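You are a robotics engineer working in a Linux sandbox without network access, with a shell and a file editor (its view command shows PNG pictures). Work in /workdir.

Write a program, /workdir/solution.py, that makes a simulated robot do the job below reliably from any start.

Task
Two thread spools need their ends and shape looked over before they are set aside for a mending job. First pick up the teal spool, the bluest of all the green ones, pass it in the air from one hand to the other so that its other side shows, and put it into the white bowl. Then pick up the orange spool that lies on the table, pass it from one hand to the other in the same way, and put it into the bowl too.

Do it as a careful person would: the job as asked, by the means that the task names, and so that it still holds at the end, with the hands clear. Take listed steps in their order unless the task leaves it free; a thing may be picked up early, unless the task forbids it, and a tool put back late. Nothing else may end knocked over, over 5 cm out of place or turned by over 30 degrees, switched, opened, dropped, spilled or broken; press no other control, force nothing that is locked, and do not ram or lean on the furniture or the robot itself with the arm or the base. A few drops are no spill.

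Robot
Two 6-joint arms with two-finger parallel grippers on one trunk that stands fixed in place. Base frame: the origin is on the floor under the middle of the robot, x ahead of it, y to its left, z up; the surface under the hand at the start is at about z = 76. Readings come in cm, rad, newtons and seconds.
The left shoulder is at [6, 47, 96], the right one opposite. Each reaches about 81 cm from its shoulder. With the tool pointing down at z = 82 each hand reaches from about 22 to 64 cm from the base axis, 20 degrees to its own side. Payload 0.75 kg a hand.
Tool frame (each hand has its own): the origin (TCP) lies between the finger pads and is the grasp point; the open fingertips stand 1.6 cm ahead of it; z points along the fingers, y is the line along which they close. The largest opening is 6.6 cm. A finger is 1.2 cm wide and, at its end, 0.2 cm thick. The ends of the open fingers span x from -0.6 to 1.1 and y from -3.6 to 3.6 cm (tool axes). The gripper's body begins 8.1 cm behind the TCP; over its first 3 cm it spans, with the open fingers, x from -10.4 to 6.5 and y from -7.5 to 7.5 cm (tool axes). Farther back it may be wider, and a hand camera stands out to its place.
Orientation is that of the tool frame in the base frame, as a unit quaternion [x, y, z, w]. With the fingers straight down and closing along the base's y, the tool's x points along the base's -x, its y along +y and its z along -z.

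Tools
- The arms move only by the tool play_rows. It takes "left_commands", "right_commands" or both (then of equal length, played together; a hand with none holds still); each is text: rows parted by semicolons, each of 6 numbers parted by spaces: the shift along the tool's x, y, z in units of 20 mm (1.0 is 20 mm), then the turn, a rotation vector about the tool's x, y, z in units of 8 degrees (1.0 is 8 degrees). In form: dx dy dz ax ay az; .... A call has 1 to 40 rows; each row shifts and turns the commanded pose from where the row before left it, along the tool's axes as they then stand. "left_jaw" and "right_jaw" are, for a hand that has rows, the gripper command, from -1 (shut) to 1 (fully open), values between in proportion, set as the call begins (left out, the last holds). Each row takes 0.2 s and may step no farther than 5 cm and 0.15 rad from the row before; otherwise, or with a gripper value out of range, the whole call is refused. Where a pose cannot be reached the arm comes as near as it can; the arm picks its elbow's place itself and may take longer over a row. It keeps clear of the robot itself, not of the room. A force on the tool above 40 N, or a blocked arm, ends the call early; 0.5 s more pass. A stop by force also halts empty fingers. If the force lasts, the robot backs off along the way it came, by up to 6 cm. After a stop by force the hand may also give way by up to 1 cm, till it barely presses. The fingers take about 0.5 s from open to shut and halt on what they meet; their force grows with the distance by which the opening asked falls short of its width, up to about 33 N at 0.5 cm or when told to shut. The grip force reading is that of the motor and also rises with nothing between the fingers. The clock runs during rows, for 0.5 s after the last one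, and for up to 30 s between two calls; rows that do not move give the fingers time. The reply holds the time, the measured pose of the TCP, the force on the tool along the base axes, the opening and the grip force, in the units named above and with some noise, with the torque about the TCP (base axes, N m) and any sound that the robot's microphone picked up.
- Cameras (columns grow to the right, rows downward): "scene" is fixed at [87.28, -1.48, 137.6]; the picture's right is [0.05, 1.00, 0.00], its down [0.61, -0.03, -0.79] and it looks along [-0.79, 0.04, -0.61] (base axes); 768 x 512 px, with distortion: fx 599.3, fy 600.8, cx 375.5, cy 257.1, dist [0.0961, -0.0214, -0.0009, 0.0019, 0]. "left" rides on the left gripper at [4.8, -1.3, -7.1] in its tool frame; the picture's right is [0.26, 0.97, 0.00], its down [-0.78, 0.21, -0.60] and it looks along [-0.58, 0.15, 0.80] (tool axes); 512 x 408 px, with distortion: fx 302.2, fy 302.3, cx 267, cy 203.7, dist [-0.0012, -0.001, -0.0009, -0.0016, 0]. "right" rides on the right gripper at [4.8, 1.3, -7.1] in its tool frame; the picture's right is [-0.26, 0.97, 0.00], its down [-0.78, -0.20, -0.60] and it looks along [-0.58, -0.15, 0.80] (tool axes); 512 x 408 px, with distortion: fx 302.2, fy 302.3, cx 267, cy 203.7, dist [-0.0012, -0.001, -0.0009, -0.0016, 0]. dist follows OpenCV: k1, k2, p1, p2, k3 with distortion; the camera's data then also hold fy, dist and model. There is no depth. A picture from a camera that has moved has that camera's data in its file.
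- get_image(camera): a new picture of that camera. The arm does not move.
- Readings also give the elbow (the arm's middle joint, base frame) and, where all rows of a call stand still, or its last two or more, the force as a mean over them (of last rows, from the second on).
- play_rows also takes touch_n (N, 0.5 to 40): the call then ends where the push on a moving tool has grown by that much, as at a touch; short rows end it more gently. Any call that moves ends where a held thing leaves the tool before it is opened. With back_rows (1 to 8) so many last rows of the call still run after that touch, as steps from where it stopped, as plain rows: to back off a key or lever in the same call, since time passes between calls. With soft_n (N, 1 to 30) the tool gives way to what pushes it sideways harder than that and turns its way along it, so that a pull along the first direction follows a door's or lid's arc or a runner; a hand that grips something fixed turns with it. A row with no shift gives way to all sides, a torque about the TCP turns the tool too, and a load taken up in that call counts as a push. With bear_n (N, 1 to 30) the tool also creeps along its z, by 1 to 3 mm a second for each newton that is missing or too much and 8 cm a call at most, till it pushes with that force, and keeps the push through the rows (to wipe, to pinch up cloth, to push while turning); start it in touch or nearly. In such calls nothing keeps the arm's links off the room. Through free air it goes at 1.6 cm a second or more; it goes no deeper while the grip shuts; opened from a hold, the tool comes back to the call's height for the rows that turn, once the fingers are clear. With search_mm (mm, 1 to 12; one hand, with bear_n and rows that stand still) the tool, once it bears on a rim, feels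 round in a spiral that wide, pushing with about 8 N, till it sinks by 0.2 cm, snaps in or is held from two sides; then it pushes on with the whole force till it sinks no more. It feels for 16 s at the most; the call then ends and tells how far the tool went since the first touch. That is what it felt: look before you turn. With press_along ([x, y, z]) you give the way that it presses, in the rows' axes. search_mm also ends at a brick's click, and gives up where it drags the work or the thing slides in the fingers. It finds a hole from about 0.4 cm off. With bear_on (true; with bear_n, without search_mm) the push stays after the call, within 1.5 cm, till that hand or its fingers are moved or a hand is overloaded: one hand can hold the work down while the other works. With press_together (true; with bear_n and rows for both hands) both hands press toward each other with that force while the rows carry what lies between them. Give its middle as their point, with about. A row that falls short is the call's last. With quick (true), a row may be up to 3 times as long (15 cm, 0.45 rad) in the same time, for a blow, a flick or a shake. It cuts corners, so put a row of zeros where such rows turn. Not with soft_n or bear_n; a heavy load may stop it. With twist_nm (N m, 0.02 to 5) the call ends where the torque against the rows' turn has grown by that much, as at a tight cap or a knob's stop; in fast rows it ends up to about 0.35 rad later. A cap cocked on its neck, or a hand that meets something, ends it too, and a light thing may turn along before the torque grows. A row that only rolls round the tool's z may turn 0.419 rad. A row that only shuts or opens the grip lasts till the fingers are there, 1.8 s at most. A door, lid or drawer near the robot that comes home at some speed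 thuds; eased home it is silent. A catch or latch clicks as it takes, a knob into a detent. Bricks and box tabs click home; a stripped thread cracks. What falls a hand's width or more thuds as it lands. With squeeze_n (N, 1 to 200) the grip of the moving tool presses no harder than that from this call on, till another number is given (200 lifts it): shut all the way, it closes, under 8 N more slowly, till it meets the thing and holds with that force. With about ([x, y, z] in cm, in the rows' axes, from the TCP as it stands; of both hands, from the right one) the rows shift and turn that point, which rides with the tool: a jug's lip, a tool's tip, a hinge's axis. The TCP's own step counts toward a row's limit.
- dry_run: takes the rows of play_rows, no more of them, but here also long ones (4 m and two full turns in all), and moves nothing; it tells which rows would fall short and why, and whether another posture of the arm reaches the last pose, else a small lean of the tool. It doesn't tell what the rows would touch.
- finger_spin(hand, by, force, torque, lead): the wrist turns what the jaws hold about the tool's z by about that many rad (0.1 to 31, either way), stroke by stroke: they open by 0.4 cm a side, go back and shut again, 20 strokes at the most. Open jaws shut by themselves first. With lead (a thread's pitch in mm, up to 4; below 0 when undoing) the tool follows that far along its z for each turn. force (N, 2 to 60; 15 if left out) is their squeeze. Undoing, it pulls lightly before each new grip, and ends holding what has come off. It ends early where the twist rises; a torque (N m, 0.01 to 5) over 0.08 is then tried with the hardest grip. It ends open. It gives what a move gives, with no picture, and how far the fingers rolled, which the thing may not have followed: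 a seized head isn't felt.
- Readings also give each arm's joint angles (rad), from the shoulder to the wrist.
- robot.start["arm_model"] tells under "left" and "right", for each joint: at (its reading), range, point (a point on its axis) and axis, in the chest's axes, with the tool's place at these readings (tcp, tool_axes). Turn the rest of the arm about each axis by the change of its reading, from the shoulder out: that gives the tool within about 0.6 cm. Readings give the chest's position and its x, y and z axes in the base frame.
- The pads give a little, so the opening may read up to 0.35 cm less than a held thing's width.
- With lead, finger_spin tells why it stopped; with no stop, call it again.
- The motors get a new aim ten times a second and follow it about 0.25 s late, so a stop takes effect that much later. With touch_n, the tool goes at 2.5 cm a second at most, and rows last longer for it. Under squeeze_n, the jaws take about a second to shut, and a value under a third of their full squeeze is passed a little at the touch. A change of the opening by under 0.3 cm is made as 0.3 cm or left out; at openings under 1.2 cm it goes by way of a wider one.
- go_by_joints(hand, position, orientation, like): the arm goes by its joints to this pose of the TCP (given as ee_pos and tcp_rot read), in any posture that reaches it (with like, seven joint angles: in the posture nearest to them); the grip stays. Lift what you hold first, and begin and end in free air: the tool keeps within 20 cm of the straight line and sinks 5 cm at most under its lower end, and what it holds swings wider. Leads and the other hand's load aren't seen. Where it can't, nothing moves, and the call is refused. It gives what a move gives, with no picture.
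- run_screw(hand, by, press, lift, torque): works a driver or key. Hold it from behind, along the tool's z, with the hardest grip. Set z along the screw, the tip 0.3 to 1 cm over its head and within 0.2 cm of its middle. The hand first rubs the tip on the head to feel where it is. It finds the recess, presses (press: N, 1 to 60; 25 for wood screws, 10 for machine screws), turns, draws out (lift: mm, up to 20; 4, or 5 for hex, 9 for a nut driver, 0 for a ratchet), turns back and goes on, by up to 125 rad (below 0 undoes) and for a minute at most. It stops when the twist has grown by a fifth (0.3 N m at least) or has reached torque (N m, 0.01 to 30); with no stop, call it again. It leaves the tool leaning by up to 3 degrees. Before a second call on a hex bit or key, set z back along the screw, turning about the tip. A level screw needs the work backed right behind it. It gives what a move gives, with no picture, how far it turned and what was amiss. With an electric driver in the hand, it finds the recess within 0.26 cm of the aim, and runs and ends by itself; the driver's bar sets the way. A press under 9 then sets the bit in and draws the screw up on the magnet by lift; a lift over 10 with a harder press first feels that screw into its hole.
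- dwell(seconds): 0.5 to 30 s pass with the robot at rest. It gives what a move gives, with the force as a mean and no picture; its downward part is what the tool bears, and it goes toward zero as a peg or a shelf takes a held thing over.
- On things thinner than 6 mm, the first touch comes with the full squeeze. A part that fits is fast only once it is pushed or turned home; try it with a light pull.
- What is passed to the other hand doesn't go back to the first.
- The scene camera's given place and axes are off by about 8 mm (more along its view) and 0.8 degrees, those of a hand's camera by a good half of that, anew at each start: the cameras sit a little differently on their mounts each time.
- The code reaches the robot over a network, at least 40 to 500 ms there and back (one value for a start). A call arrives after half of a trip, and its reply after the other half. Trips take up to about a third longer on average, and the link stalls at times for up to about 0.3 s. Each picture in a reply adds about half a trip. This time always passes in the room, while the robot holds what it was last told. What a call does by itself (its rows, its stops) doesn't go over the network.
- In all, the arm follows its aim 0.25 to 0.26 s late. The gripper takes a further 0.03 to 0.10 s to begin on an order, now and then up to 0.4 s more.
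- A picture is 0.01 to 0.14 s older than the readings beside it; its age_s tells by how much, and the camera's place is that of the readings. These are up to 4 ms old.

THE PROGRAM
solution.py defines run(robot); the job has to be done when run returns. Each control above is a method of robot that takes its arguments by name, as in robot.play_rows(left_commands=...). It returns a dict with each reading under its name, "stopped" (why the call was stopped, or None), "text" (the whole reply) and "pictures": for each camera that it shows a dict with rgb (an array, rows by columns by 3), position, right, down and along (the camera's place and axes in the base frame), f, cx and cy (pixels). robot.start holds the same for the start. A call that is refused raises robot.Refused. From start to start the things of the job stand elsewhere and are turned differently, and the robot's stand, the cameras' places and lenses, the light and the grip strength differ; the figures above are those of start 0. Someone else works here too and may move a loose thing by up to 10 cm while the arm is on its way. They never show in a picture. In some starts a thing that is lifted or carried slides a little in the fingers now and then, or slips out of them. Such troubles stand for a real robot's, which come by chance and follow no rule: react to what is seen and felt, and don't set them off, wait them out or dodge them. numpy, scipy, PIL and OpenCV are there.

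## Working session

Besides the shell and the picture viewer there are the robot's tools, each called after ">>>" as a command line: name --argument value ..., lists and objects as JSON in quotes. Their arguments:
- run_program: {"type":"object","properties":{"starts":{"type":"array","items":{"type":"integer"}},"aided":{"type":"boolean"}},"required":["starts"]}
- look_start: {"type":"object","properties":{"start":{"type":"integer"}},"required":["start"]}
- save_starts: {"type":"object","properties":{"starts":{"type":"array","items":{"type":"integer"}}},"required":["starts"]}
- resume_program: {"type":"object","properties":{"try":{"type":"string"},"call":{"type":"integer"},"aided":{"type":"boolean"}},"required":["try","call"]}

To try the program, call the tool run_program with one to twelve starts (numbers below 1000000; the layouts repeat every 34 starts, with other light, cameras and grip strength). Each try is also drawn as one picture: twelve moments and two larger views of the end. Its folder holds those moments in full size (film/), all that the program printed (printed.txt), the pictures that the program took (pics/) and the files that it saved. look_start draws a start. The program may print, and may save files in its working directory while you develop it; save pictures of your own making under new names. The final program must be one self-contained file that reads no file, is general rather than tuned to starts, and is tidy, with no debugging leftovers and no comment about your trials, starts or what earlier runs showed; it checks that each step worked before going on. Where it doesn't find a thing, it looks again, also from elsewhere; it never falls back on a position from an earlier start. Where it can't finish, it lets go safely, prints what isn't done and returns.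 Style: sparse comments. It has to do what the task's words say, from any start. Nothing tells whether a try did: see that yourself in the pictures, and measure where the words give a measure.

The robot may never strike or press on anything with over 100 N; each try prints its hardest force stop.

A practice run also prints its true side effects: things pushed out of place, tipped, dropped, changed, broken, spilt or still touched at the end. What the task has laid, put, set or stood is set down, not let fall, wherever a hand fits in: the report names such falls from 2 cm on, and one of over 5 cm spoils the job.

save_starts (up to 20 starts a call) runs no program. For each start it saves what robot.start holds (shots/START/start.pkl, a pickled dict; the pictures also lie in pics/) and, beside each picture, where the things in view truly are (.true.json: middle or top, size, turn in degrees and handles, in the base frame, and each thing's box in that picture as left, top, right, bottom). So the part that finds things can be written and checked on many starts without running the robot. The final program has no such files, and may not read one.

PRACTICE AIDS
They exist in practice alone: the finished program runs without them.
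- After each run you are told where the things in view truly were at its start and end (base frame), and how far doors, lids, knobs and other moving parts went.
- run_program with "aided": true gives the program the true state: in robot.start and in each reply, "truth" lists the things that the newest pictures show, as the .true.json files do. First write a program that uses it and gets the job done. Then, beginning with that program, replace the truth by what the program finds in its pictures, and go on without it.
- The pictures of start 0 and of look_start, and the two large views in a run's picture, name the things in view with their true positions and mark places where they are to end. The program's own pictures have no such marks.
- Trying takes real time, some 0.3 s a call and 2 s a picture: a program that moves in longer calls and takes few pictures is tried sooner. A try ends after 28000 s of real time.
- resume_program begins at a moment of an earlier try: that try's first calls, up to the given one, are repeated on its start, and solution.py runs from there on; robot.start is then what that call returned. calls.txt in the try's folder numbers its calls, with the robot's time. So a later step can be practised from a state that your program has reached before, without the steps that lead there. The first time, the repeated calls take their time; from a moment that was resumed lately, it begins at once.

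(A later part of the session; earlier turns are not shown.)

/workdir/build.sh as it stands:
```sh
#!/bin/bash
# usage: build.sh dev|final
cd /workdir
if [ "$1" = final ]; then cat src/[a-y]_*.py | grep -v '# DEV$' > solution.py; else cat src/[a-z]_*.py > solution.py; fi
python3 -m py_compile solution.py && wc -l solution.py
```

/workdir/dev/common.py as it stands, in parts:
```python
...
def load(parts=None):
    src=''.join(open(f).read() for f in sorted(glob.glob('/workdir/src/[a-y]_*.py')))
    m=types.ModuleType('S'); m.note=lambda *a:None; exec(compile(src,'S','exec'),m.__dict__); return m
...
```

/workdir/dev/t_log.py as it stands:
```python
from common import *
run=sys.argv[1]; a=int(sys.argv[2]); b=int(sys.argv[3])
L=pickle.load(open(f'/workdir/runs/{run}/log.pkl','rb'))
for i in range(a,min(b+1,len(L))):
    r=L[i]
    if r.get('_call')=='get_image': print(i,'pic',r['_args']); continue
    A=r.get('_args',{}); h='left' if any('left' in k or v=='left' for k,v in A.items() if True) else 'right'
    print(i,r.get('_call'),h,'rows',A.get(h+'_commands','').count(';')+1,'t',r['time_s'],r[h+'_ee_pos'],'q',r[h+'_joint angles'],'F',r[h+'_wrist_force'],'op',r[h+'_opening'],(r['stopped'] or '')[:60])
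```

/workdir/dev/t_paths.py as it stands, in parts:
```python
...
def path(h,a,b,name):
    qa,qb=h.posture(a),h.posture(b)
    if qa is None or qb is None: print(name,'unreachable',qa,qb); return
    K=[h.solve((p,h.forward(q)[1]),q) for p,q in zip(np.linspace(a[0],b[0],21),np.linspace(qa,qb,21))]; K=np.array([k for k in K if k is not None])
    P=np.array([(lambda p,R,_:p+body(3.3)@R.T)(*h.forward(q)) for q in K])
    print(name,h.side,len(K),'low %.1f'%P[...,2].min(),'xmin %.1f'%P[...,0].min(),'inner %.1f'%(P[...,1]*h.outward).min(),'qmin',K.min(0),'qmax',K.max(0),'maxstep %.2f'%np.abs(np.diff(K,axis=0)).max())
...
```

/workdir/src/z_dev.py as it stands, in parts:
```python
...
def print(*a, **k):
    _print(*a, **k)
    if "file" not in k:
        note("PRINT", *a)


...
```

>>> run_program --starts '[235,236,237,238,239,240,241,242,243,244,245,246]'

```text
start 235: the program ran to its end; ended at 180 s after 100 calls; force stops 0; side effects: thread spool was let fall 3 cm into its place; picture: runs/021_start235/film.png
truly, at the start (base frame, cm): thread spool middle [49.6, -13.4, 77.8], turned -60.0 degrees; damping bowl middle [33.8, 5.4, 78.6], turned 148.0 degrees; thread spool middle [49.5, 0.5, 77.4], turned -60.0 degrees; moss green thread spool middle [61.8, 12.8, 77.5], turned 34.0 degrees; button middle [59.7, -26.2, 76.6], turned -90.0 degrees; button middle [60.8, -28.9, 76.6], turned -40.0 degrees; forest green thread spool middle [64.6, 14.5, 77.5], turned 33.0 degrees; button tray middle [62.0, -30.0, 76.9], turned -87.0 degrees; forest green thread spool middle [65.1, 4.4, 77.5], turned 33.0 degrees; button middle [59.9, -33.7, 76.6], turned 10.0 degrees; button middle [63.9, -26.6, 76.6], turned 60.0 degrees; lint roller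 middle [66.9, 24.6, 78.5], turned 1.0 degrees; button middle [62.4, -31.2, 76.6], turned 110.0 degrees; taped bottle green thread spool middle [65.9, -3.4, 77.7], turned 34.0 degrees; forest green thread spool middle [67.8, 5.8, 77.5], turned 33.0 degrees; leaf green thread spool middle [69.0, -8.1, 77.7], turned 33.0 degrees
truly, at the end (base frame, cm): thread spool middle [33.9, 6.5, 78.5], turned -88.0 degrees; damping bowl middle [33.8, 5.4, 78.6], turned 148.0 degrees; thread spool middle [32.8, 3.2, 78.7], turned -81.0 degrees; button middle [59.9, -33.7, 76.6], turned 10.0 degrees; tailors chalk middle [60.2, -41.9, 76.3], turned -70.0 degrees; button middle [59.7, -26.2, 76.6], turned -90.0 degrees; button middle [60.8, -28.9, 76.6], turned -40.0 degrees; button tray middle [62.0, -30.0, 76.9], turned -87.0 degrees; button middle [62.4, -31.2, 76.6], turned 110.0 degrees; button middle [64.2, -33.8, 76.6], turned 160.0 degrees; button middle [63.9, -26.6, 76.6], turned 60.0 degrees
truly, parts that move: lint roller drum turns from 0 (shut) to 360 (open) degrees: 0 at the start, 0 to 0 on the way, 0 at the end; stitch length dial turns from -60 (shut) to 60 (open) degrees: -20 at the start, -20 to -20 on the way, -20 at the end; stitch pattern dial turns from -60 (shut) to 60 (open) degrees: -60 at the start, -60 to -60 on the way, -60 at the end; power switch slides from 0 (shut) to 22 (open) mm: 0 at the start, 0 to 0 on the way, 0 at the end

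start 236: the program ran to its end; ended at 155 s after 98 calls; force stops 0; side effects: none; picture: runs/021_start236/film.png
truly, at the start (base frame, cm): thread spool middle [44.6, -3.4, 77.8], turned -60.0 degrees; damping bowl middle [33.0, 8.8, 78.6], turned 90.0 degrees; thread spool middle [44.5, 10.5, 77.4], turned -60.0 degrees; moss green thread spool middle [56.8, 22.8, 77.5], turned 34.0 degrees; forest green thread spool middle [60.1, 14.4, 77.5], turned 33.0 degrees; forest green thread spool middle [59.6, 24.5, 77.5], turned 33.0 degrees; taped bottle green thread spool middle [60.9, 6.6, 77.7], turned 34.0 degrees; forest green thread spool middle [62.8, 15.8, 77.5], turned 33.0 degrees; lint roller middle [61.9, 34.6, 78.5], turned 1.0 degrees; button middle [54.7, -16.2, 76.6], turned -90.0 degrees; taped bottle green thread spool middle [63.6, 8.6, 77.7], turned 34.0 degrees; taped forest green thread spool middle [65.4, 17.6, 77.6], turned 33.0 degrees; button middle [55.8, -18.9, 76.6], turned -40.0 degrees; taped jade green thread spool middle [66.4, 10.6, 77.7], turned 34.0 degrees; leaf green thread spool middle [64.0, 1.9, 77.7], turned 33.0 degrees
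truly, at the end (base frame, cm): thread spool middle [33.3, 9.3, 78.5], turned -93.0 degrees; damping bowl middle [33.2, 8.3, 78.6], turned 86.0 degrees; thread spool middle [33.8, 6.0, 78.7], turned -79.0 degrees; tailors chalk middle [55.2, -31.9, 76.3], turned -70.0 degrees; button middle [54.9, -23.7, 76.6], turned 10.0 degrees; button middle [55.8, -18.9, 76.6], turned -40.0 degrees; button middle [57.4, -21.2, 76.6], turned 110.0 degrees; button tray middle [57.0, -20.0, 76.9], turned -87.0 degrees; button middle [54.7, -16.2, 76.6], turned -90.0 degrees; button middle [59.2, -23.8, 76.6], turned 160.0 degrees; button middle [58.9, -16.6, 76.6], turned 60.0 degrees; tape dispenser middle [67.0, -33.0, 78.7], turned -8.0 degrees; sponge middle [66.5, -42.0, 77.6]; pressing mat middle [55.0, -62.0, 76.6], turned -89.0 degrees; linen square middle [55.4, -62.3, 77.3], its own corners [[42.0, -50.2, 77.3], [42.8, -73.9, 77.4], [67.1, -73.6, 77.3], [66.4, -49.9, 77.4]], 100% lying open; sticky tape roll middle [69.2, -33.3, 80.5], turned -8.0 degrees
truly, parts that move: lint roller drum turns from 0 (shut) to 360 (open) degrees: 0 at the start, 0 to 0 on the way, 0 at the end

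start 237: the program ran to its end; ended at 202 s after 95 calls; force stops 0; side effects: none; picture: runs/021_start237/film.png
truly, at the start (base frame, cm): thread spool middle [49.6, -8.4, 77.8], turned -60.0 degrees; damping bowl middle [37.2, 10.9, 78.6], turned -180.0 degrees; thread spool middle [49.5, 5.5, 77.4], turned -60.0 degrees; button middle [59.7, -21.2, 76.6], turned -90.0 degrees; button middle [60.8, -23.9, 76.6], turned -40.0 degrees; button middle [59.9, -28.7, 76.6], turned 10.0 degrees; button tray middle [62.0, -25.0, 76.9], turned -87.0 degrees; button middle [62.4, -26.2, 76.6], turned 110.0 degrees; button middle [63.9, -21.6, 76.6], turned 60.0 degrees; button middle [64.2, -28.8, 76.6], turned 160.0 degrees; tailors chalk middle [60.2, -36.9, 76.3], turned -70.0 degrees; taped bottle green thread spool middle [65.9, 1.6, 77.7], turned 34.0 degrees
truly, at the end (base frame, cm): thread spool middle [37.0, 12.0, 78.5], turned -93.0 degrees; damping bowl middle [37.0, 11.1, 78.6], turned 179.0 degrees; thread spool middle [36.3, 8.8, 78.8], turned -90.0 degrees; tailors chalk middle [60.2, -36.9, 76.3], turned -70.0 degrees; button middle [59.9, -28.7, 76.6], turned 10.0 degrees; button middle [60.8, -23.9, 76.6], turned -40.0 degrees; button middle [59.7, -21.2, 76.6], turned -90.0 degrees; button middle [62.4, -26.2, 76.6], turned 110.0 degrees; button tray middle [62.0, -25.0, 76.9], turned -87.0 degrees; button middle [64.2, -28.8, 76.6], turned 160.0 degrees; button middle [63.9, -21.6, 76.6], turned 60.0 degrees
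truly, parts that move: stitch length dial turns from -60 (shut) to 60 (open) degrees: -20 at the start, -20 to -20 on the way, -20 at the end; stitch pattern dial turns from -60 (shut) to 60 (open) degrees: -60 at the start, -60 to -60 on the way, -60 at the end

start 238: the program ran to its end; ended at 164 s after 96 calls; force stops 0; side effects: none; picture: runs/021_start238/film.png
truly, at the start (base frame, cm): thread spool middle [44.6, -8.4, 77.8], turned -60.0 degrees; damping bowl middle [32.9, 3.1, 78.6], turned -79.0 degrees; thread spool middle [44.5, 5.5, 77.4], turned -60.0 degrees; moss green thread spool middle [56.8, 17.8, 77.5], turned 34.0 degrees; forest green thread spool middle [59.6, 19.5, 77.5], turned 33.0 degrees; forest green thread spool middle [60.1, 9.4, 77.5], turned 33.0 degrees; forest green thread spool middle [62.8, 10.8, 77.5], turned 33.0 degrees; taped bottle green thread spool middle [60.9, 1.6, 77.7], turned 34.0 degrees; button middle [54.7, -21.2, 76.6], turned -90.0 degrees; lint roller middle [61.9, 29.6, 78.5], turned 1.0 degrees; button middle [55.8, -23.9, 76.6], turned -40.0 degrees; taped bottle green thread spool middle [63.6, 3.6, 77.7], turned 34.0 degrees; taped forest green thread spool middle [65.4, 12.6, 77.6], turned 33.0 degrees; button middle [54.9, -28.7, 76.6], turned 10.0 degrees; button tray middle [57.0, -25.0, 76.9], turned -87.0 degrees; button middle [58.9, -21.6, 76.6], turned 60.0 degrees
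truly, at the end (base frame, cm): thread spool middle [32.9, 3.8, 78.5], turned -80.0 degrees; damping bowl middle [33.1, 2.8, 78.6], turned -82.0 degrees; thread spool middle [33.2, 0.6, 78.7], turned -82.0 degrees; tailors chalk middle [55.2, -36.9, 76.3], turned -70.0 degrees; button middle [54.9, -28.7, 76.6], turned 10.0 degrees; lint roller middle [61.9, 29.6, 78.5], turned 1.0 degrees; button middle [55.8, -23.9, 76.6], turned -40.0 degrees; button middle [54.7, -21.2, 76.6], turned -90.0 degrees; button middle [57.4, -26.2, 76.6], turned 110.0 degrees; button tray middle [57.0, -25.0, 76.9], turned -87.0 degrees; button middle [59.2, -28.8, 76.6], turned 160.0 degrees; tape dispenser middle [67.0, -38.0, 78.7], turned -8.0 degrees; sticky tape roll middle [69.2, -38.3, 80.5], turned -8.0 degrees; sponge middle [66.5, -47.0, 77.6]
truly, parts that move: stitch pattern dial turns from -60 (shut) to 60 (open) degrees: -60 at the start, -60 to -60 on the way, -60 at the end; lint roller drum turns from 0 (shut) to 360 (open) degrees: 0 at the start, 0 to 0 on the way, 0 at the end; snap press lever turns from 0 (shut) to 32 (open) degrees: -0 at the start, -0 to -0 on the way, -0 at the end; press ram slides from 0 (shut) to 39 (open) mm: -0 at the start, -0 to -0 on the way, -0 at the end

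start 239: the program ran to its end; ended at 170 s after 93 calls; force stops 0; side effects: none; picture: runs/021_start239/film.png
truly, at the start (base frame, cm): thread spool middle [49.6, -8.4, 77.8], turned -60.0 degrees; damping bowl middle [35.8, 8.4, 78.6], turned 59.0 degrees; thread spool middle [49.5, 5.5, 77.4], turned -60.0 degrees; moss green thread spool middle [61.8, 17.8, 77.5], turned 34.0 degrees; forest green thread spool middle [64.6, 19.5, 77.5], turned 33.0 degrees; lint roller middle [66.9, 29.6, 78.5], turned 1.0 degrees; forest green thread spool middle [65.1, 9.4, 77.5], turned 33.0 degrees; forest green thread spool middle [67.8, 10.8, 77.5], turned 33.0 degrees; taped bottle green thread spool middle [65.9, 1.6, 77.7], turned 34.0 degrees; taped forest green thread spool middle [70.4, 12.6, 77.6], turned 33.0 degrees; felt patch middle [62.0, 38.5, 76.1], turned -85.0 degrees; taped bottle green thread spool middle [68.6, 3.6, 77.7], turned 34.0 degrees; taped jade green thread spool middle [73.0, 14.2, 77.5], turned 33.0 degrees; taped jade green thread spool middle [71.4, 5.6, 77.7], turned 34.0 degrees; lint roller drum middle [72.8, 29.7, 78.5], turned to 0.0 degrees (shut 0.0, open 360.0); leaf green thread spool middle [69.0, -3.1, 77.7], turned 33.0 degrees
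truly, at the end (base frame, cm): thread spool middle [35.4, 10.5, 78.5], turned -85.0 degrees; damping bowl middle [35.5, 9.4, 78.6], turned 60.0 degrees; thread spool middle [34.6, 7.2, 78.7], turned -84.0 degrees; tailors chalk middle [60.2, -36.9, 76.3], turned -70.0 degrees; button middle [59.9, -28.7, 76.6], turned 10.0 degrees; button middle [60.8, -23.9, 76.6], turned -40.0 degrees; button middle [59.7, -21.2, 76.6], turned -90.0 degrees; button middle [62.4, -26.2, 76.6], turned 110.0 degrees; button tray middle [62.0, -25.0, 76.9], turned -87.0 degrees; button middle [64.2, -28.8, 76.6], turned 160.0 degrees; button middle [63.9, -21.6, 76.6], turned 60.0 degrees
truly, parts that move: lint roller drum turns from 0 (shut) to 360 (open) degrees: 0 at the start, 0 to 0 on the way, 0 at the end; power switch slides from 0 (shut) to 22 (open) mm: 0 at the start, 0 to 0 on the way, 0 at the end; stitch length dial turns from -60 (shut) to 60 (open) degrees: -20 at the start, -20 to -20 on the way, -20 at the end; stitch pattern dial turns from -60 (shut) to 60 (open) degrees: -60 at the start, -60 to -60 on the way, -60 at the end

start 240: the program ran to its end; ended at 187 s after 101 calls; force stops 0; side effects: none; picture: runs/021_start240/film.png
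truly, at the start (base frame, cm): thread spool middle [44.6, -13.4, 77.8], turned -60.0 degrees; damping bowl middle [29.3, -4.1, 78.6], turned -169.0 degrees; thread spool middle [44.5, 0.5, 77.4], turned -60.0 degrees; moss green thread spool middle [56.8, 12.8, 77.5], turned 34.0 degrees; forest green thread spool middle [59.6, 14.5, 77.5], turned 33.0 degrees; forest green thread spool middle [60.1, 4.4, 77.5], turned 33.0 degrees; forest green thread spool middle [62.8, 5.8, 77.5], turned 33.0 degrees; lint roller middle [61.9, 24.6, 78.5], turned 1.0 degrees; taped bottle green thread spool middle [60.9, -3.4, 77.7], turned 34.0 degrees; taped bottle green thread spool middle [63.6, -1.4, 77.7], turned 34.0 degrees; taped forest green thread spool middle [65.4, 7.6, 77.6], turned 33.0 degrees; taped jade green thread spool middle [66.4, 0.6, 77.7], turned 34.0 degrees; taped jade green thread spool middle [68.0, 9.2, 77.5], turned 33.0 degrees; leaf green thread spool middle [64.0, -8.1, 77.7], turned 33.0 degrees; felt patch middle [57.0, 33.5, 76.1], turned -85.0 degrees; taped leaf green thread spool middle [69.7, 2.0, 77.7], turned 34.0 degrees
truly, at the end (base frame, cm): thread spool middle [29.8, -3.0, 78.5], turned -120.0 degrees; damping bowl middle [29.3, -3.9, 78.6], turned -169.0 degrees; thread spool middle [27.0, -5.1, 78.8], turned -134.0 degrees; button middle [54.9, -33.7, 76.6], turned 10.0 degrees; tailors chalk middle [55.2, -41.9, 76.3], turned -70.0 degrees; button middle [54.7, -26.2, 76.6], turned -90.0 degrees; button middle [55.8, -28.9, 76.6], turned -40.0 degrees; felt patch middle [57.0, 33.5, 76.1], turned -85.0 degrees; button tray middle [57.0, -30.0, 76.9], turned -87.0 degrees; button middle [57.4, -31.2, 76.6], turned 110.0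 degrees; button middle [59.2, -33.8, 76.6], turned 160.0 degrees; lint roller middle [61.9, 24.6, 78.5], turned 1.0 degrees; button middle [58.9, -26.6, 76.6], turned 60.0 degrees; moss green thread spool middle [56.8, 12.8, 77.5], turned 34.0 degrees; forest green thread spool middle [59.6, 14.5, 77.5], turned 33.0 degrees; tape dispenser middle [67.0, -43.0, 78.7], turned -8.0 degrees
truly, parts that move: stitch pattern dial turns from -60 (shut) to 60 (open) degrees: -60 at the start, -60 to -60 on the way, -60 at the end; power switch slides from 0 (shut) to 22 (open) mm: 0 at the start, 0 to 0 on the way, 0 at the end; lint roller drum turns from 0 (shut) to 360 (open) degrees: 0 at the start, 0 to 0 on the way, 0 at the end; stitch length dial turns from -60 (shut) to 60 (open) degrees: -20 at the start, -20 to -20 on the way, -20 at the end; handwheel turns from 0 (shut) to 360 (open) degrees: -0 at the start, -0 to -0 on the way, -0 at the end

start 241: the program ran to its end; ended at 175 s after 98 calls; force stops 0; side effects: none; picture: runs/021_start241/film.png
truly, at the start (base frame, cm): thread spool middle [44.6, -3.4, 77.8], turned -60.0 degrees; damping bowl middle [31.3, 9.4, 78.6], turned 171.0 degrees; thread spool middle [44.5, 10.5, 77.4], turned -60.0 degrees; moss green thread spool middle [56.8, 22.8, 77.5], turned 34.0 degrees; forest green thread spool middle [59.6, 24.5, 77.5], turned 33.0 degrees; lint roller middle [61.9, 34.6, 78.5], turned 1.0 degrees; forest green thread spool middle [60.1, 14.4, 77.5], turned 33.0 degrees; button middle [54.7, -16.2, 76.6], turned -90.0 degrees; forest green thread spool middle [62.8, 15.8, 77.5], turned 33.0 degrees; button middle [55.8, -18.9, 76.6], turned -40.0 degrees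; felt patch middle [57.1, 43.5, 76.1], turned -85.0 degrees; taped bottle green thread spool middle [60.9, 6.6, 77.7], turned 34.0 degrees; taped forest green thread spool middle [65.4, 17.6, 77.6], turned 33.0 degrees; button middle [54.9, -23.7, 76.6], turned 10.0 degrees; button tray middle [57.0, -20.0, 76.9], turned -87.0 degrees; button middle [58.9, -16.6, 76.6], turned 60.0 degrees
truly, at the end (base frame, cm): thread spool middle [31.1, 10.6, 78.5], turned -90.0 degrees; damping bowl middle [31.1, 9.5, 78.6], turned 170.0 degrees; thread spool middle [30.8, 7.4, 78.6], turned -90.0 degrees; tailors chalk middle [55.2, -31.9, 76.3], turned -70.0 degrees; button middle [54.9, -23.7, 76.6], turned 10.0 degrees; lint roller middle [61.9, 34.6, 78.5], turned 1.0 degrees; button middle [55.8, -18.9, 76.6], turned -40.0 degrees; button middle [57.4, -21.2, 76.6], turned 110.0 degrees; forest green thread spool middle [59.6, 24.5, 77.5], turned 33.0 degrees; button tray middle [57.0, -20.0, 76.9], turned -87.0 degrees; button middle [59.2, -23.8, 76.6], turned 160.0 degrees; button middle [54.7, -16.2, 76.6], turned -90.0 degrees; button middle [58.9, -16.6, 76.6], turned 60.0 degrees; tape dispenser middle [67.0, -33.0, 78.7], turned -8.0 degrees; sponge middle [66.5, -42.0, 77.6]; forest green thread spool middle [60.1, 14.4, 77.5], turned 33.0 degrees
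truly, parts that move: lint roller drum turns from 0 (shut) to 360 (open) degrees: 0 at the start, 0 to 0 on the way, 0 at the end; handwheel turns from 0 (shut) to 360 (open) degrees: -0 at the start, -0 to -0 on the way, -0 at the end; power switch slides from 0 (shut) to 22 (open) mm: 0 at the start, 0 to 0 on the way, 0 at the end; snap press lever turns from 0 (shut) to 32 (open) degrees: -0 at the start, -0 to -0 on the way, -0 at the end; press ram slides from 0 (shut) to 39 (open) mm: -0 at the start, -0 to -0 on the way, -0 at the end

start 242: the program ran to its end; ended at 165 s after 93 calls; force stops 0; side effects: none; picture: runs/021_start242/film.png
truly, at the start (base frame, cm): thread spool middle [49.6, -8.4, 77.8], turned -60.0 degrees; damping bowl middle [36.3, 2.2, 78.6], turned -135.0 degrees; thread spool middle [49.5, 5.5, 77.4], turned -60.0 degrees; button middle [59.7, -21.2, 76.6], turned -90.0 degrees; button middle [60.8, -23.9, 76.6], turned -40.0 degrees; button middle [59.9, -28.7, 76.6], turned 10.0 degrees; button tray middle [62.0, -25.0, 76.9], turned -87.0 degrees; button middle [63.9, -21.6, 76.6], turned 60.0 degrees; button middle [62.4, -26.2, 76.6], turned 110.0 degrees; button middle [64.2, -28.8, 76.6], turned 160.0 degrees; taped bottle green thread spool middle [65.9, 1.6, 77.7], turned 34.0 degrees; tailors chalk middle [60.2, -36.9, 76.3], turned -70.0 degrees; leaf green thread spool middle [69.0, -3.1, 77.7], turned 33.0 degrees
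truly, at the end (base frame, cm): thread spool middle [35.9, 3.6, 78.5], turned -83.0 degrees; damping bowl middle [36.0, 2.9, 78.6], turned -140.0 degrees; thread spool middle [35.8, 0.4, 78.8], turned -89.0 degrees; tailors chalk middle [60.2, -36.9, 76.3], turned -70.0 degrees; button middle [59.9, -28.7, 76.6], turned 10.0 degrees; felt patch middle [62.1, 38.5, 76.1], turned -85.0 degrees; button middle [60.8, -23.9, 76.6], turned -40.0 degrees; button middle [62.4, -26.2, 76.6], turned 110.0 degrees; button tray middle [62.0, -25.0, 76.9], turned -87.0 degrees; lint roller middle [66.9, 29.6, 78.5], turned 1.0 degrees; button middle [64.2, -28.8, 76.6], turned 160.0 degrees; moss green thread spool middle [61.8, 17.8, 77.5], turned 34.0 degrees; button middle [63.9, -21.6, 76.6], turned 60.0 degrees; forest green thread spool middle [64.6, 19.5, 77.5], turned 33.0 degrees; power switch middle [65.6, 56.1, 79.6], slid to 0.0 (shut 0.0, open 2.2)
truly, parts that move: power switch slides from 0 (shut) to 22 (open) mm: 0 at the start, 0 to 0 on the way, 0 at the end

start 243: the program ran to its end; ended at 169 s after 97 calls; force stops 0; side effects: none; picture: runs/021_start243/film.png
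truly, at the start (base frame, cm): thread spool middle [44.6, -3.4, 77.8], turned -60.0 degrees; damping bowl middle [31.3, 6.7, 78.6], turned -133.0 degrees; thread spool middle [44.5, 10.5, 77.4], turned -60.0 degrees; button middle [54.7, -16.2, 76.6], turned -90.0 degrees; button middle [55.8, -18.9, 76.6], turned -40.0 degrees; button middle [54.9, -23.7, 76.6], turned 10.0 degrees; button tray middle [57.0, -20.0, 76.9], turned -87.0 degrees; moss green thread spool middle [56.8, 22.8, 77.5], turned 34.0 degrees; button middle [57.4, -21.2, 76.6], turned 110.0 degrees; button middle [58.9, -16.6, 76.6], turned 60.0 degrees; button middle [59.2, -23.8, 76.6], turned 160.0 degrees; forest green thread spool middle [60.1, 14.4, 77.5], turned 33.0 degrees; forest green thread spool middle [59.6, 24.5, 77.5], turned 33.0 degrees; tailors chalk middle [55.2, -31.9, 76.3], turned -70.0 degrees; taped bottle green thread spool middle [60.9, 6.6, 77.7], turned 34.0 degrees; forest green thread spool middle [62.8, 15.8, 77.5], turned 33.0 degrees
truly, at the end (base frame, cm): thread spool middle [31.2, 7.6, 78.5], turned -90.0 degrees; damping bowl middle [31.3, 6.8, 78.6], turned -132.0 degrees; thread spool middle [31.9, 4.4, 78.8], turned -71.0 degrees; tailors chalk middle [55.2, -31.9, 76.3], turned -70.0 degrees; button middle [54.9, -23.7, 76.6], turned 10.0 degrees; button middle [55.8, -18.9, 76.6], turned -40.0 degrees; button middle [57.4, -21.2, 76.6], turned 110.0 degrees; button tray middle [57.0, -20.0, 76.9], turned -87.0 degrees; button middle [59.2, -23.8, 76.6], turned 160.0 degrees; button middle [54.7, -16.2, 76.6], turned -90.0 degrees; button middle [58.9, -16.6, 76.6], turned 60.0 degrees; tape dispenser middle [67.0, -33.0, 78.7], turned -8.0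 degrees; pressing mat middle [55.0, -62.0, 76.6], turned -89.0 degrees; linen square middle [55.4, -62.3, 77.3], its own corners [[42.0, -50.2, 77.3], [42.9, -73.9, 77.4], [67.1, -73.6, 77.3], [66.4, -49.9, 77.4]], 100% lying open; sponge middle [66.5, -42.0, 77.6]; sticky tape roll middle [69.2, -33.3, 80.5], turned -8.0 degrees
truly, parts that move: stitch length dial turns from -60 (shut) to 60 (open) degrees: -20 at the start, -20 to -20 on the way, -20 at the end; lint roller drum turns from 0 (shut) to 360 (open) degrees: 0 at the start, 0 to 0 on the way, 0 at the end

start 244: the program ran to its end; ended at 168 s after 95 calls; force stops 0; side effects: none; picture: runs/021_start244/film.png
truly, at the start (base frame, cm): thread spool middle [49.6, -13.4, 77.8], turned -60.0 degrees; damping bowl middle [36.1, 9.1, 78.6], turned 147.0 degrees; thread spool middle [49.5, 0.5, 77.4], turned -60.0 degrees; button middle [59.7, -26.2, 76.6], turned -90.0 degrees; button middle [60.8, -28.9, 76.6], turned -40.0 degrees; moss green thread spool middle [61.8, 12.8, 77.5], turned 34.0 degrees; button middle [59.9, -33.7, 76.6], turned 10.0 degrees; button tray middle [62.0, -30.0, 76.9], turned -87.0 degrees; button middle [63.9, -26.6, 76.6], turned 60.0 degrees; button middle [62.4, -31.2, 76.6], turned 110.0 degrees; forest green thread spool middle [64.6, 14.5, 77.5], turned 33.0 degrees; taped bottle green thread spool middle [65.9, -3.4, 77.7], turned 34.0 degrees; lint roller middle [66.9, 24.6, 78.5], turned 1.0 degrees
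truly, at the end (base frame, cm): thread spool middle [35.9, 9.7, 78.5], turned -79.0 degrees; damping bowl middle [36.1, 8.6, 78.6], turned 150.0 degrees; thread spool middle [36.4, 6.4, 78.7], turned -76.0 degrees; button middle [59.9, -33.7, 76.6], turned 10.0 degrees; tailors chalk middle [60.2, -41.9, 76.3], turned -70.0 degrees; button middle [59.7, -26.2, 76.6], turned -90.0 degrees; button middle [60.8, -28.9, 76.6], turned -40.0 degrees; felt patch middle [62.1, 33.5, 76.1], turned -85.0 degrees; button tray middle [62.0, -30.0, 76.9], turned -87.0 degrees; button middle [62.4, -31.2, 76.6], turned 110.0 degrees; button middle [64.2, -33.8, 76.6], turned 160.0 degrees; lint roller middle [66.9, 24.6, 78.5], turned 1.0 degrees; stitch length dial middle [69.4, 50.1, 97.8], turned to -20.0 degrees (shut -60.0, open 60.0); button middle [63.9, -26.6, 76.6], turned 60.0 degrees; stitch pattern dial middle [69.4, 50.1, 89.5], turned to -60.0 degrees (shut -60.0, open 60.0); power switch middle [65.6, 51.1, 79.6], slid to 0.0 (shut 0.0, open 2.2)
truly, parts that move: stitch length dial turns from -60 (shut) to 60 (open) degrees: -20 at the start, -20 to -20 on the way, -20 at the end; stitch pattern dial turns from -60 (shut) to 60 (open) degrees: -60 at the start, -60 to -60 on the way, -60 at the end; power switch slides from 0 (shut) to 22 (open) mm: 0 at the start, 0 to 0 on the way, 0 at the end; lint roller drum turns from 0 (shut) to 360 (open) degrees: 0 at the start, 0 to 0 on the way, 0 at the end

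start 245: the program ran to its end; ended at 168 s after 106 calls; force stops 0; side effects: none; picture: runs/021_start245/film.png
truly, at the start (base frame, cm): thread spool middle [44.6, -18.4, 77.8], turned -60.0 degrees; damping bowl middle [29.7, 3.5, 78.6], turned 94.0 degrees; thread spool middle [44.5, -4.5, 77.4], turned -60.0 degrees; moss green thread spool middle [56.8, 7.8, 77.5], turned 34.0 degrees; forest green thread spool middle [59.6, 9.5, 77.5], turned 33.0 degrees; forest green thread spool middle [60.1, -0.6, 77.5], turned 33.0 degrees; lint roller middle [61.9, 19.6, 78.5], turned 1.0 degrees; forest green thread spool middle [62.8, 0.8, 77.5], turned 33.0 degrees; taped bottle green thread spool middle [60.9, -8.4, 77.7], turned 34.0 degrees; button middle [54.7, -31.2, 76.6], turned -90.0 degrees
truly, at the end (base frame, cm): thread spool middle [29.5, 4.6, 78.5], turned 98.0 degrees; damping bowl middle [29.6, 3.6, 78.6], turned 94.0 degrees; thread spool middle [29.8, 1.2, 78.8], turned -76.0 degrees; button middle [54.9, -38.7, 76.6], turned 10.0 degrees; button middle [54.7, -31.2, 76.6], turned -90.0 degrees; button middle [55.8, -33.9, 76.6], turned -40.0 degrees; button tray middle [57.0, -35.0, 76.9], turned -87.0 degrees; tailors chalk middle [55.2, -46.9, 76.3], turned -70.0 degrees; button middle [57.4, -36.2, 76.6], turned 110.0 degrees; felt patch middle [57.0, 28.5, 76.1], turned -85.0 degrees; button middle [58.9, -31.6, 76.6], turned 60.0 degrees; button middle [59.2, -38.8, 76.6], turned 160.0 degrees; lint roller middle [61.9, 19.6, 78.5], turned 1.0 degrees; tape dispenser middle [67.0, -48.0, 78.7], turned -8.0 degrees; moss green thread spool middle [56.8, 7.8, 77.5], turned 34.0 degrees; forest green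 thread spool middle [59.6, 9.5, 77.5], turned 33.0 degrees
truly, parts that move: lint roller drum turns from 0 (shut) to 360 (open) degrees: 0 at the start, 0 to 0 on the way, 0 at the end; handwheel turns from 0 (shut) to 360 (open) degrees: -0 at the start, -0 to -0 on the way, -0 at the end; accessory drawer slides from 0 (shut) to 65 (open) mm: 0 at the start, 0 to 0 on the way, 0 at the end; speed slider slides from 0 (shut) to 40 (open) mm: 0 at the start, 0 to 0 on the way, 0 at the end
teal spool: it isn't where it was

start 246: the program ran to its end; ended at 182 s after 109 calls; force stops 0; side effects: none; picture: runs/021_start246/film.png
truly, at the start (base frame, cm): thread spool middle [44.6, -8.4, 77.8], turned -60.0 degrees; damping bowl middle [29.7, 9.1, 78.6], turned 101.0 degrees; thread spool middle [44.5, 5.5, 77.4], turned -60.0 degrees; button middle [54.7, -21.2, 76.6], turned -90.0 degrees; button middle [55.8, -23.9, 76.6], turned -40.0 degrees; button tray middle [57.0, -25.0, 76.9], turned -87.0 degrees; button middle [58.9, -21.6, 76.6], turned 60.0 degrees; button middle [54.9, -28.7, 76.6], turned 10.0 degrees; button middle [57.4, -26.2, 76.6], turned 110.0 degrees; taped bottle green thread spool middle [60.9, 1.6, 77.7], turned 34.0 degrees; leaf green thread spool middle [64.0, -3.1, 77.7], turned 33.0 degrees; button middle [59.2, -28.8, 76.6], turned 160.0 degrees; taped bottle green thread spool middle [63.6, 3.6, 77.7], turned 34.0 degrees; forest green thread spool middle [60.1, 9.4, 77.5], turned 33.0 degrees; moss green thread spool middle [56.8, 17.8, 77.5], turned 34.0 degrees; tailors chalk middle [55.2, -36.9, 76.3], turned -70.0 degrees
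truly, at the end (base frame, cm): thread spool middle [29.5, 10.1, 78.5], turned -72.0 degrees; damping bowl middle [29.8, 9.0, 78.6], turned 101.0 degrees; thread spool middle [30.3, 7.0, 78.6], turned -71.0 degrees; tailors chalk middle [55.2, -36.9, 76.3], turned -70.0 degrees; button middle [54.9, -28.7, 76.6], turned 10.0 degrees; button middle [55.8, -23.9, 76.6], turned -40.0 degrees; button middle [54.7, -21.2, 76.6], turned -90.0 degrees; button middle [57.4, -26.2, 76.6], turned 110.0 degrees; button tray middle [57.0, -25.0, 76.9], turned -87.0 degrees; button middle [59.2, -28.8, 76.6], turned 160.0 degrees; tape dispenser middle [67.0, -38.0, 78.7], turned -8.0 degrees; sticky tape roll middle [69.2, -38.3, 80.5], turned -8.0 degrees; sponge middle [66.5, -47.0, 77.6]
truly, parts that move: lint roller drum turns from 0 (shut) to 360 (open) degrees: 0 at the start, 0 to 0 on the way, 0 at the end; stitch length dial turns from -60 (shut) to 60 (open) degrees: -20 at the start, -20 to -20 on the way, -20 at the end; power switch slides from 0 (shut) to 22 (open) mm: 0 at the start, 0 to 0 on the way, 0 at the end; stitch pattern dial turns from -60 (shut) to 60 (open) degrees: -60 at the start, -60 to -60 on the way, -60 at the end
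teal spool: it isn't where it was
```

View /workdir/runs/021_start235/film.png

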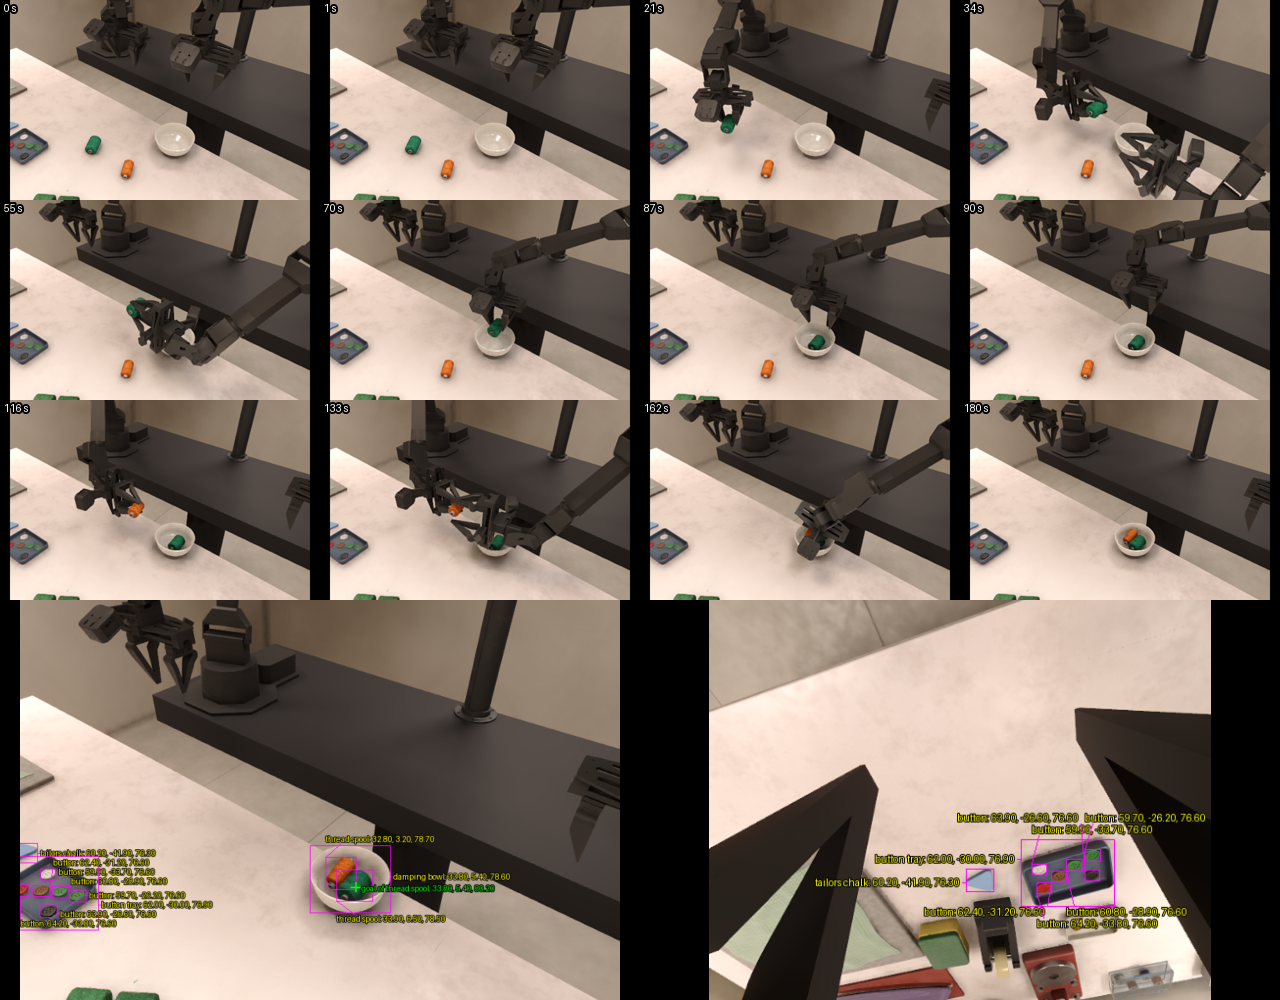

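```bash
cd /workdir/runs/021_start235; ls pics | tr '\n' ' '; cut -c1-140 calls.txt | tail -62
```

```text
000_left.json 000_left.png 000_right.json 000_right.png 000_scene.json 000_scene.png 001_scene.json 001_scene.png 002_scene.json 002_scene.png 007_right.json 007_right.png 010_right.json 010_right.png 013_right.json 013_right.png 017_right.json 017_right.png 019_right.json 019_right.png 024_left.json 024_left.png 026_left.json 026_left.png 029_left.json 029_left.png 031_left.json 031_left.png 033_left.json 033_left.png 040_left.json 040_left.png 043_left.json 043_left.png 046_left.json 046_left.png 053_left.json 053_left.png 055_left.json 055_left.png 058_left.json 058_left.png 063_left.json 063_left.png 064_scene.json 064_scene.png 065_scene.json 065_scene.png 070_right.json 070_right.png 073_right.json 073_right.png 076_right.json 076_right.png 079_right.json 079_right.png 082_right.json 082_right.png 086_left.json 086_left.png 088_left.json 088_left.png 090_left.json 090_left.png 093_left.json 093_left.png 095_left.json 095_left.png 101_left.json 101_left.png 104_left.json 104_left.png 106_left.json 106_left.png 112_left.json 112_left.png 114_left.json 114_left.png 116_left.json 116_left.png 121_left.json 121_left.png 39 75.8 s play_rows
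40 77.3 s play_rows
41 78.8 s play_rows
42 79.1 s get_image
43 80.6 s play_rows
44 80.9 s get_image
45 83.5 s play_rows
46 83.8 s get_image
47 85.6 s play_rows
48 86.7 s play_rows
49 88.7 s play_rows
50 88.9 s get_image
51 89.6 s get_image
52 90.2 s get_image
53 94.0 s play_rows
54 94.9 s play_rows
55 98.2 s play_rows
56 98.4 s get_image
57 100.0 s play_rows
58 103.1 s play_rows
59 103.3 s get_image
60 105.9 s play_rows
61 106.1 s get_image
62 108.0 s play_rows
63 110.7 s play_rows
64 111.0 s get_image
65 115.9 s play_rows
66 116.2 s get_image
67 117.3 s play_rows
68 124.3 s play_rows
69 124.5 s get_image
70 128.0 s play_rows
71 128.2 s get_image
72 130.2 s play_rows
73 130.4 s get_image
74 132.7 s play_rows
75 132.9 s get_image
76 134.6 s play_rows
77 134.8 s get_image
78 136.6 s play_rows
79 137.8 s play_rows
80 140.3 s play_rows
81 145.1 s play_rows
82 145.3 s get_image
83 153.6 s play_rows
84 153.8 s get_image
85 157.9 s play_rows
86 158.2 s get_image
87 160.4 s play_rows
88 162.4 s play_rows
89 163.9 s play_rows
90 165.4 s play_rows
91 165.7 s get_image
92 167.3 s play_rows
93 167.6 s get_image
94 170.2 s play_rows
95 170.4 s get_image
96 172.5 s play_rows
97 173.6 s play_rows
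98 175.6 s play_rows
99 175.8 s get_image
100 179.6 s play_rows
```

```bash
cd /workdir; cat dev/t_low.py; ./build.sh dev; cd dev; python3 - <<'EOF'
import cv2,numpy as np
ims=[cv2.resize(cv2.imread(f'/workdir/runs/021_start235/pics/{n}_left.png'),(400,319)) for n in ('104','106','112','114')]
cv2.imwrite('m.png',np.hstack(ims))
EOF
```

```text
from common import *
import re
for f in sorted(glob.glob('/workdir/runs/01[2-9]*/notes.txt')+glob.glob('/workdir/runs/0[2-9]*/notes.txt')):
    d=os.path.dirname(f)
    if not os.path.exists(d+'/log.pkl'): continue
    L=pickle.load(open(d+'/log.pkl','rb')); out=''
    for line in open(f):
        m=re.match(r'\[(\d+) t=\d+\] lower (\S+) \[(.*)\]',line)
        if m:
            i=int(m[1]); h='left' if 'left_commands' in L[i]['_args'] else 'right'
            if m[2]=='1.0': out+='\n%s %s F0 %5.1f'%(os.path.basename(d),h[0],L[i-1][h+'_wrist_force'][2])
            out+=' | %5.2f F %5.1f'%(float(m[3].split()[2]),L[i][h+'_wrist_force'][2])
    print(out,end='')
1268 solution.py
```

View /workdir/dev/m.png

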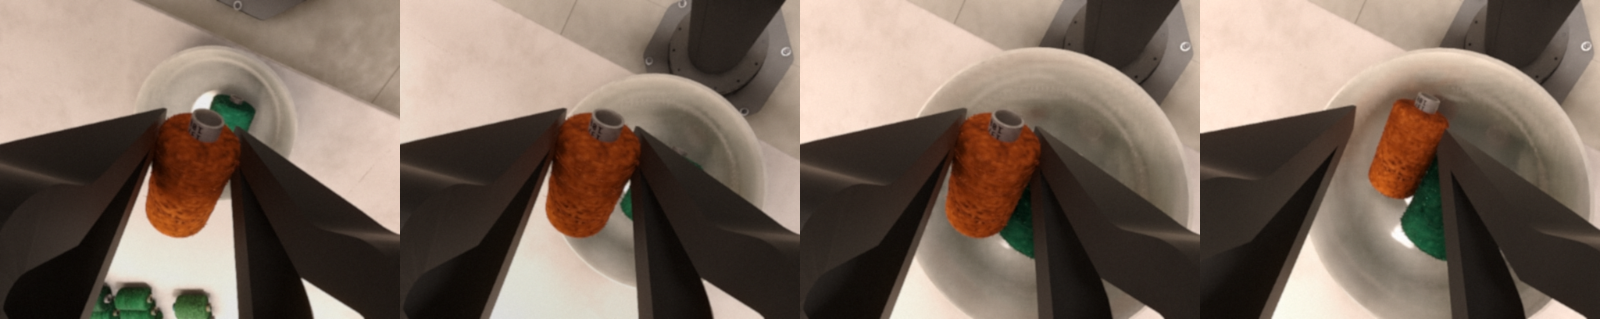

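>>> run_program --starts '[235]' --aided true

```text
start 235: the program ran to its end; ended at 180 s after 101 calls; force stops 0; side effects: none; picture: runs/022_start235/film.png
truly, at the start (base frame, cm): thread spool middle [49.6, -13.4, 77.8], turned -60.0 degrees; damping bowl middle [33.8, 5.4, 78.6], turned 148.0 degrees; thread spool middle [49.5, 0.5, 77.4], turned -60.0 degrees; moss green thread spool middle [61.8, 12.8, 77.5], turned 34.0 degrees; button middle [59.7, -26.2, 76.6], turned -90.0 degrees; button middle [60.8, -28.9, 76.6], turned -40.0 degrees; forest green thread spool middle [64.6, 14.5, 77.5], turned 33.0 degrees; button tray middle [62.0, -30.0, 76.9], turned -87.0 degrees; forest green thread spool middle [65.1, 4.4, 77.5], turned 33.0 degrees; button middle [59.9, -33.7, 76.6], turned 10.0 degrees; button middle [63.9, -26.6, 76.6], turned 60.0 degrees; lint roller middle [66.9, 24.6, 78.5], turned 1.0 degrees; button middle [62.4, -31.2, 76.6], turned 110.0 degrees; taped bottle green thread spool middle [65.9, -3.4, 77.7], turned 34.0 degrees; forest green thread spool middle [67.8, 5.8, 77.5], turned 33.0 degrees; leaf green thread spool middle [69.0, -8.1, 77.7], turned 33.0 degrees
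truly, at the end (base frame, cm): thread spool middle [33.8, 6.3, 78.5], turned -77.0 degrees; damping bowl middle [33.8, 5.4, 78.6], turned 148.0 degrees; thread spool middle [34.1, 3.1, 78.7], turned -75.0 degrees; button middle [59.9, -33.7, 76.6], turned 10.0 degrees; tailors chalk middle [60.2, -41.9, 76.3], turned -70.0 degrees; button middle [59.7, -26.2, 76.6], turned -90.0 degrees; button middle [60.8, -28.9, 76.6], turned -40.0 degrees; button tray middle [62.0, -30.0, 76.9], turned -87.0 degrees; button middle [62.4, -31.2, 76.6], turned 110.0 degrees; button middle [64.2, -33.8, 76.6], turned 160.0 degrees; button middle [63.9, -26.6, 76.6], turned 60.0 degrees
truly, parts that move: lint roller drum turns from 0 (shut) to 360 (open) degrees: 0 at the start, 0 to 0 on the way, 0 at the end; stitch length dial turns from -60 (shut) to 60 (open) degrees: -20 at the start, -20 to -20 on the way, -20 at the end; stitch pattern dial turns from -60 (shut) to 60 (open) degrees: -60 at the start, -60 to -60 on the way, -60 at the end; power switch slides from 0 (shut) to 22 (open) mm: 0 at the start, 0 to 0 on the way, 0 at the end
```

```bash
cd /workdir/dev; grep -E "release|lower" ../runs/022_start235/notes.txt | cut -c1-150; python3 t_log.py 022_start235 84 93 | cut -c1-170; cat > t_low2.py <<'EOF'
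from common import *
import re
rows=[]
for f in sorted(glob.glob('/workdir/runs/01[37-9]*/notes.txt')+glob.glob('/workdir/runs/0[2-9]*/notes.txt')):
    d=os.path.dirname(f)
    if not os.path.exists(d+'/log.pkl'): continue
    L=pickle.load(open(d+'/log.pkl','rb')); cur=None
    for line in open(f):
        m=re.match(r'\[(\d+) t=\d+\] release at \[(.*?)\]',line)
        if m: cur=dict(run=os.path.basename(d),plan=float(m[2].split()[2]),steps=[])
        m=re.match(r'\[(\d+) t=\d+\] lower (\S+) \[(.*)\]',line)
        if m and cur:
            i=int(m[1]); h='left' if 'left_commands' in L[i]['_args'] else 'right'
            if m[2]=='1.0': cur['F0']=L[i-1][h+'_wrist_force'][2]
            cur['steps'].append((float(m[3].split()[2]),L[i][h+'_wrist_force'][2]-cur['F0'])); cur['i']=i
        if 'came free' in line and cur and cur['steps']:
            pics=[r for r in L[cur['i']:] if r.get('_call')=='get_image' and 'truth' in r][:4]
            if len(pics)==4:
                g=lambda r:sorted([t for t in r['truth'] if t['name']=='thread spool'],key=lambda t:-t['size'][0])
                z=np.array([[t['centre'][2] for t in g(r)] for r in pics if len(g(r))==2])
                if len(z)>1:
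                    k=int(z[0,1]>z[0,0]); cur['z']=z[:,k]; cur['k']=k; rows.append(cur)
            cur=None
for k in (0,1):
    R=[r for r in rows if r['k']==k]; fall=np.array([r['z'][0]-r['z'][-1] for r in R])
    print('spool',k,len(R),np.percentile(fall,[10,50,90,100]))
    for r in sorted(R,key=lambda r:r['z'][-1]-r['z'][0])[:14 if k else 5]: print(r['run'],'plan %.2f'%r['plan'],r['z'],'F0 %.1f'%r['F0'],' '.join('%.2f/%.1f'%s for s in r['steps']))
print('early',[(r['run'],r['k'],r['steps']) for r in rows if len(r['steps'])<3])
EOF
python3 t_low2.py
```

```text
[38 t=72] release at [ 0.    0.9  -1.96] x [-1.  0.  0.] z [ 0.  0. -1.]
[41 t=78] lower 1.0 [-0.09  0.02  0.04]
[42 t=80] lower 0.5 [-0.18  0.03 -0.13]
[43 t=81] lower 0.0 [-0.07 -0.05  0.22]
[86 t=157] release at [ 0.6  -2.4  -1.23] x [-0.84 -0.22  0.5 ] z [-0.44 -0.26 -0.86]
[89 t=163] lower 1.0 [ 0.07  0.12 -0.02]
[90 t=164] lower 0.5 [ 0.08 -0.04 -0.01]
[91 t=166] lower 0.0 [0.18 0.12 0.03]
84 pic {'camera': 'left'}
85 play_rows left rows 5 t 156.9 [33.69, 3.44, 83.85] q [0.81, 0.791, 0.0, 1.187, 0.538, 1.34, 0.934] F [-1.0, 1.7, 4.2] op 2.77 
86 pic {'camera': 'left'}
87 play_rows left rows 4 t 159.2 [33.42, 2.8, 83.59] q [0.82, 0.799, 0.0, 1.183, 0.552, 1.325, 0.941] F [-14.9, 16.9, 2.2] op 2.77 
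88 play_rows left rows 6 t 161.2 [33.41, 2.74, 81.58] q [0.82, 0.838, 0.0, 1.183, 0.557, 1.297, 0.913] F [2.8, -4.8, 5.2] op 2.77 
89 play_rows left rows 4 t 162.7 [33.62, 3.02, 80.95] q [0.817, 0.843, 0.0, 1.189, 0.548, 1.285, 0.904] F [-1.0, 0.5, 5.7] op 2.77 
90 play_rows left rows 4 t 164.3 [33.63, 2.86, 80.46] q [0.817, 0.853, 0.0, 1.19, 0.559, 1.272, 0.904] F [1.0, -1.9, 5.2] op 2.77 
91 play_rows left rows 4 t 165.8 [33.73, 3.02, 80.0] q [0.815, 0.859, 0.0, 1.196, 0.553, 1.26, 0.901] F [3.7, -4.0, 5.9] op 2.77 
92 pic {'camera': 'left'}
93 play_rows left rows 1 t 168.0 [33.7, 3.1, 79.84] q [0.815, 0.86, 0.0, 1.197, 0.552, 1.26, 0.901] F [4.4, -4.2, 3.9] op 3.5 
spool 0 40 [0.29 0.45 0.91 4.1 ]
018_start101 plan 1.37 [82.6 78.5 78.5 78.5] F0 4.7 -0.35/0.2 -0.38/-2.4 -0.07/0.1
020_start130 plan -1.92 [80.5 78.5 78.5 78.5] F0 4.1 0.75/1.1
020_start118 plan -0.43 [80.5 78.8 78.8 78.8] F0 5.6 -0.22/-1.2 0.24/-2.8 -0.22/-1.8
018_start103 plan -1.23 [79.9 78.9 78.9 78.9] F0 5.2 -0.14/-0.8 0.00/-0.3 -0.05/-0.5
019_start120 plan -1.22 [79.9 79.  79.  79. ] F0 5.2 -0.18/-1.1 -0.03/-1.6 -0.25/1.5
spool 1 40 [1.09 1.7  2.22 3.2 ]
018_start101 plan 1.07 [82.2 81.4 79.  79. ] F0 5.0 -0.07/1.1 -0.68/0.9 -0.03/0.7
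013_start11 plan -0.68 [81.2 78.8 78.6 78.6] F0 8.4 0.35/-0.4 0.78/8.7
017_start22 plan -0.60 [81.2 79.9 78.7 78.7] F0 4.8 -0.01/0.0 -0.03/-0.4 0.42/4.1
017_start23 plan -0.20 [81.3 80.5 78.9 78.9] F0 4.4 -0.01/1.0 -0.02/2.0 0.51/6.2
013_start20 plan -0.05 [81.  80.6 78.8 78.8] F0 5.6 -0.18/-1.2 0.15/-0.7 0.07/0.0
017_start12 plan -0.05 [80.9 80.5 78.7 78.7] F0 6.0 0.00/-3.2 0.14/-0.6 0.61/2.8
013_start13 plan -0.58 [80.9 80.5 78.8 78.8] F0 4.8 -0.15/-1.0 0.25/1.0 0.74/4.2
018_start100 plan -0.38 [80.8 79.9 78.7 78.7] F0 4.3 -0.09/-2.1 0.16/-0.1 0.37/3.0
020_start130 plan -0.77 [81.3 79.2 79.2 79.2] F0 4.7 0.01/0.3 0.23/5.0 0.23/4.5
013_start19 plan -0.56 [80.7 78.7 78.7 78.7] F0 5.7 -0.11/0.5 -0.05/-2.3 0.02/-0.7
017_start21 plan -0.90 [80.6 78.7 78.6 78.6] F0 6.3 -0.05/-4.7 0.24/-1.3 0.13/-0.7
017_start24 plan -0.60 [80.7 80.2 78.7 78.7] F0 6.1 -0.12/-0.8 0.22/0.3 0.49/4.6
018_start106 plan -0.42 [80.8 78.8 78.8 78.8] F0 5.2 -0.02/0.6 -0.06/-0.3 0.04/-0.3
018_start103 plan -1.52 [81.4 79.5 79.5 79.5] F0 8.1 0.84/-0.1
early [('013_start11', 1, [(0.35, -0.40000000000000036), (0.78, 8.700000000000001)]), ('018_start103', 1, [(0.84, -0.09999999999999964)]), ('020_start118', 1, [(0.1, 0.5999999999999996), (0.38, 2.999999999999999)]), ('020_start130', 0, [(0.75, 1.1000000000000005)])]
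```

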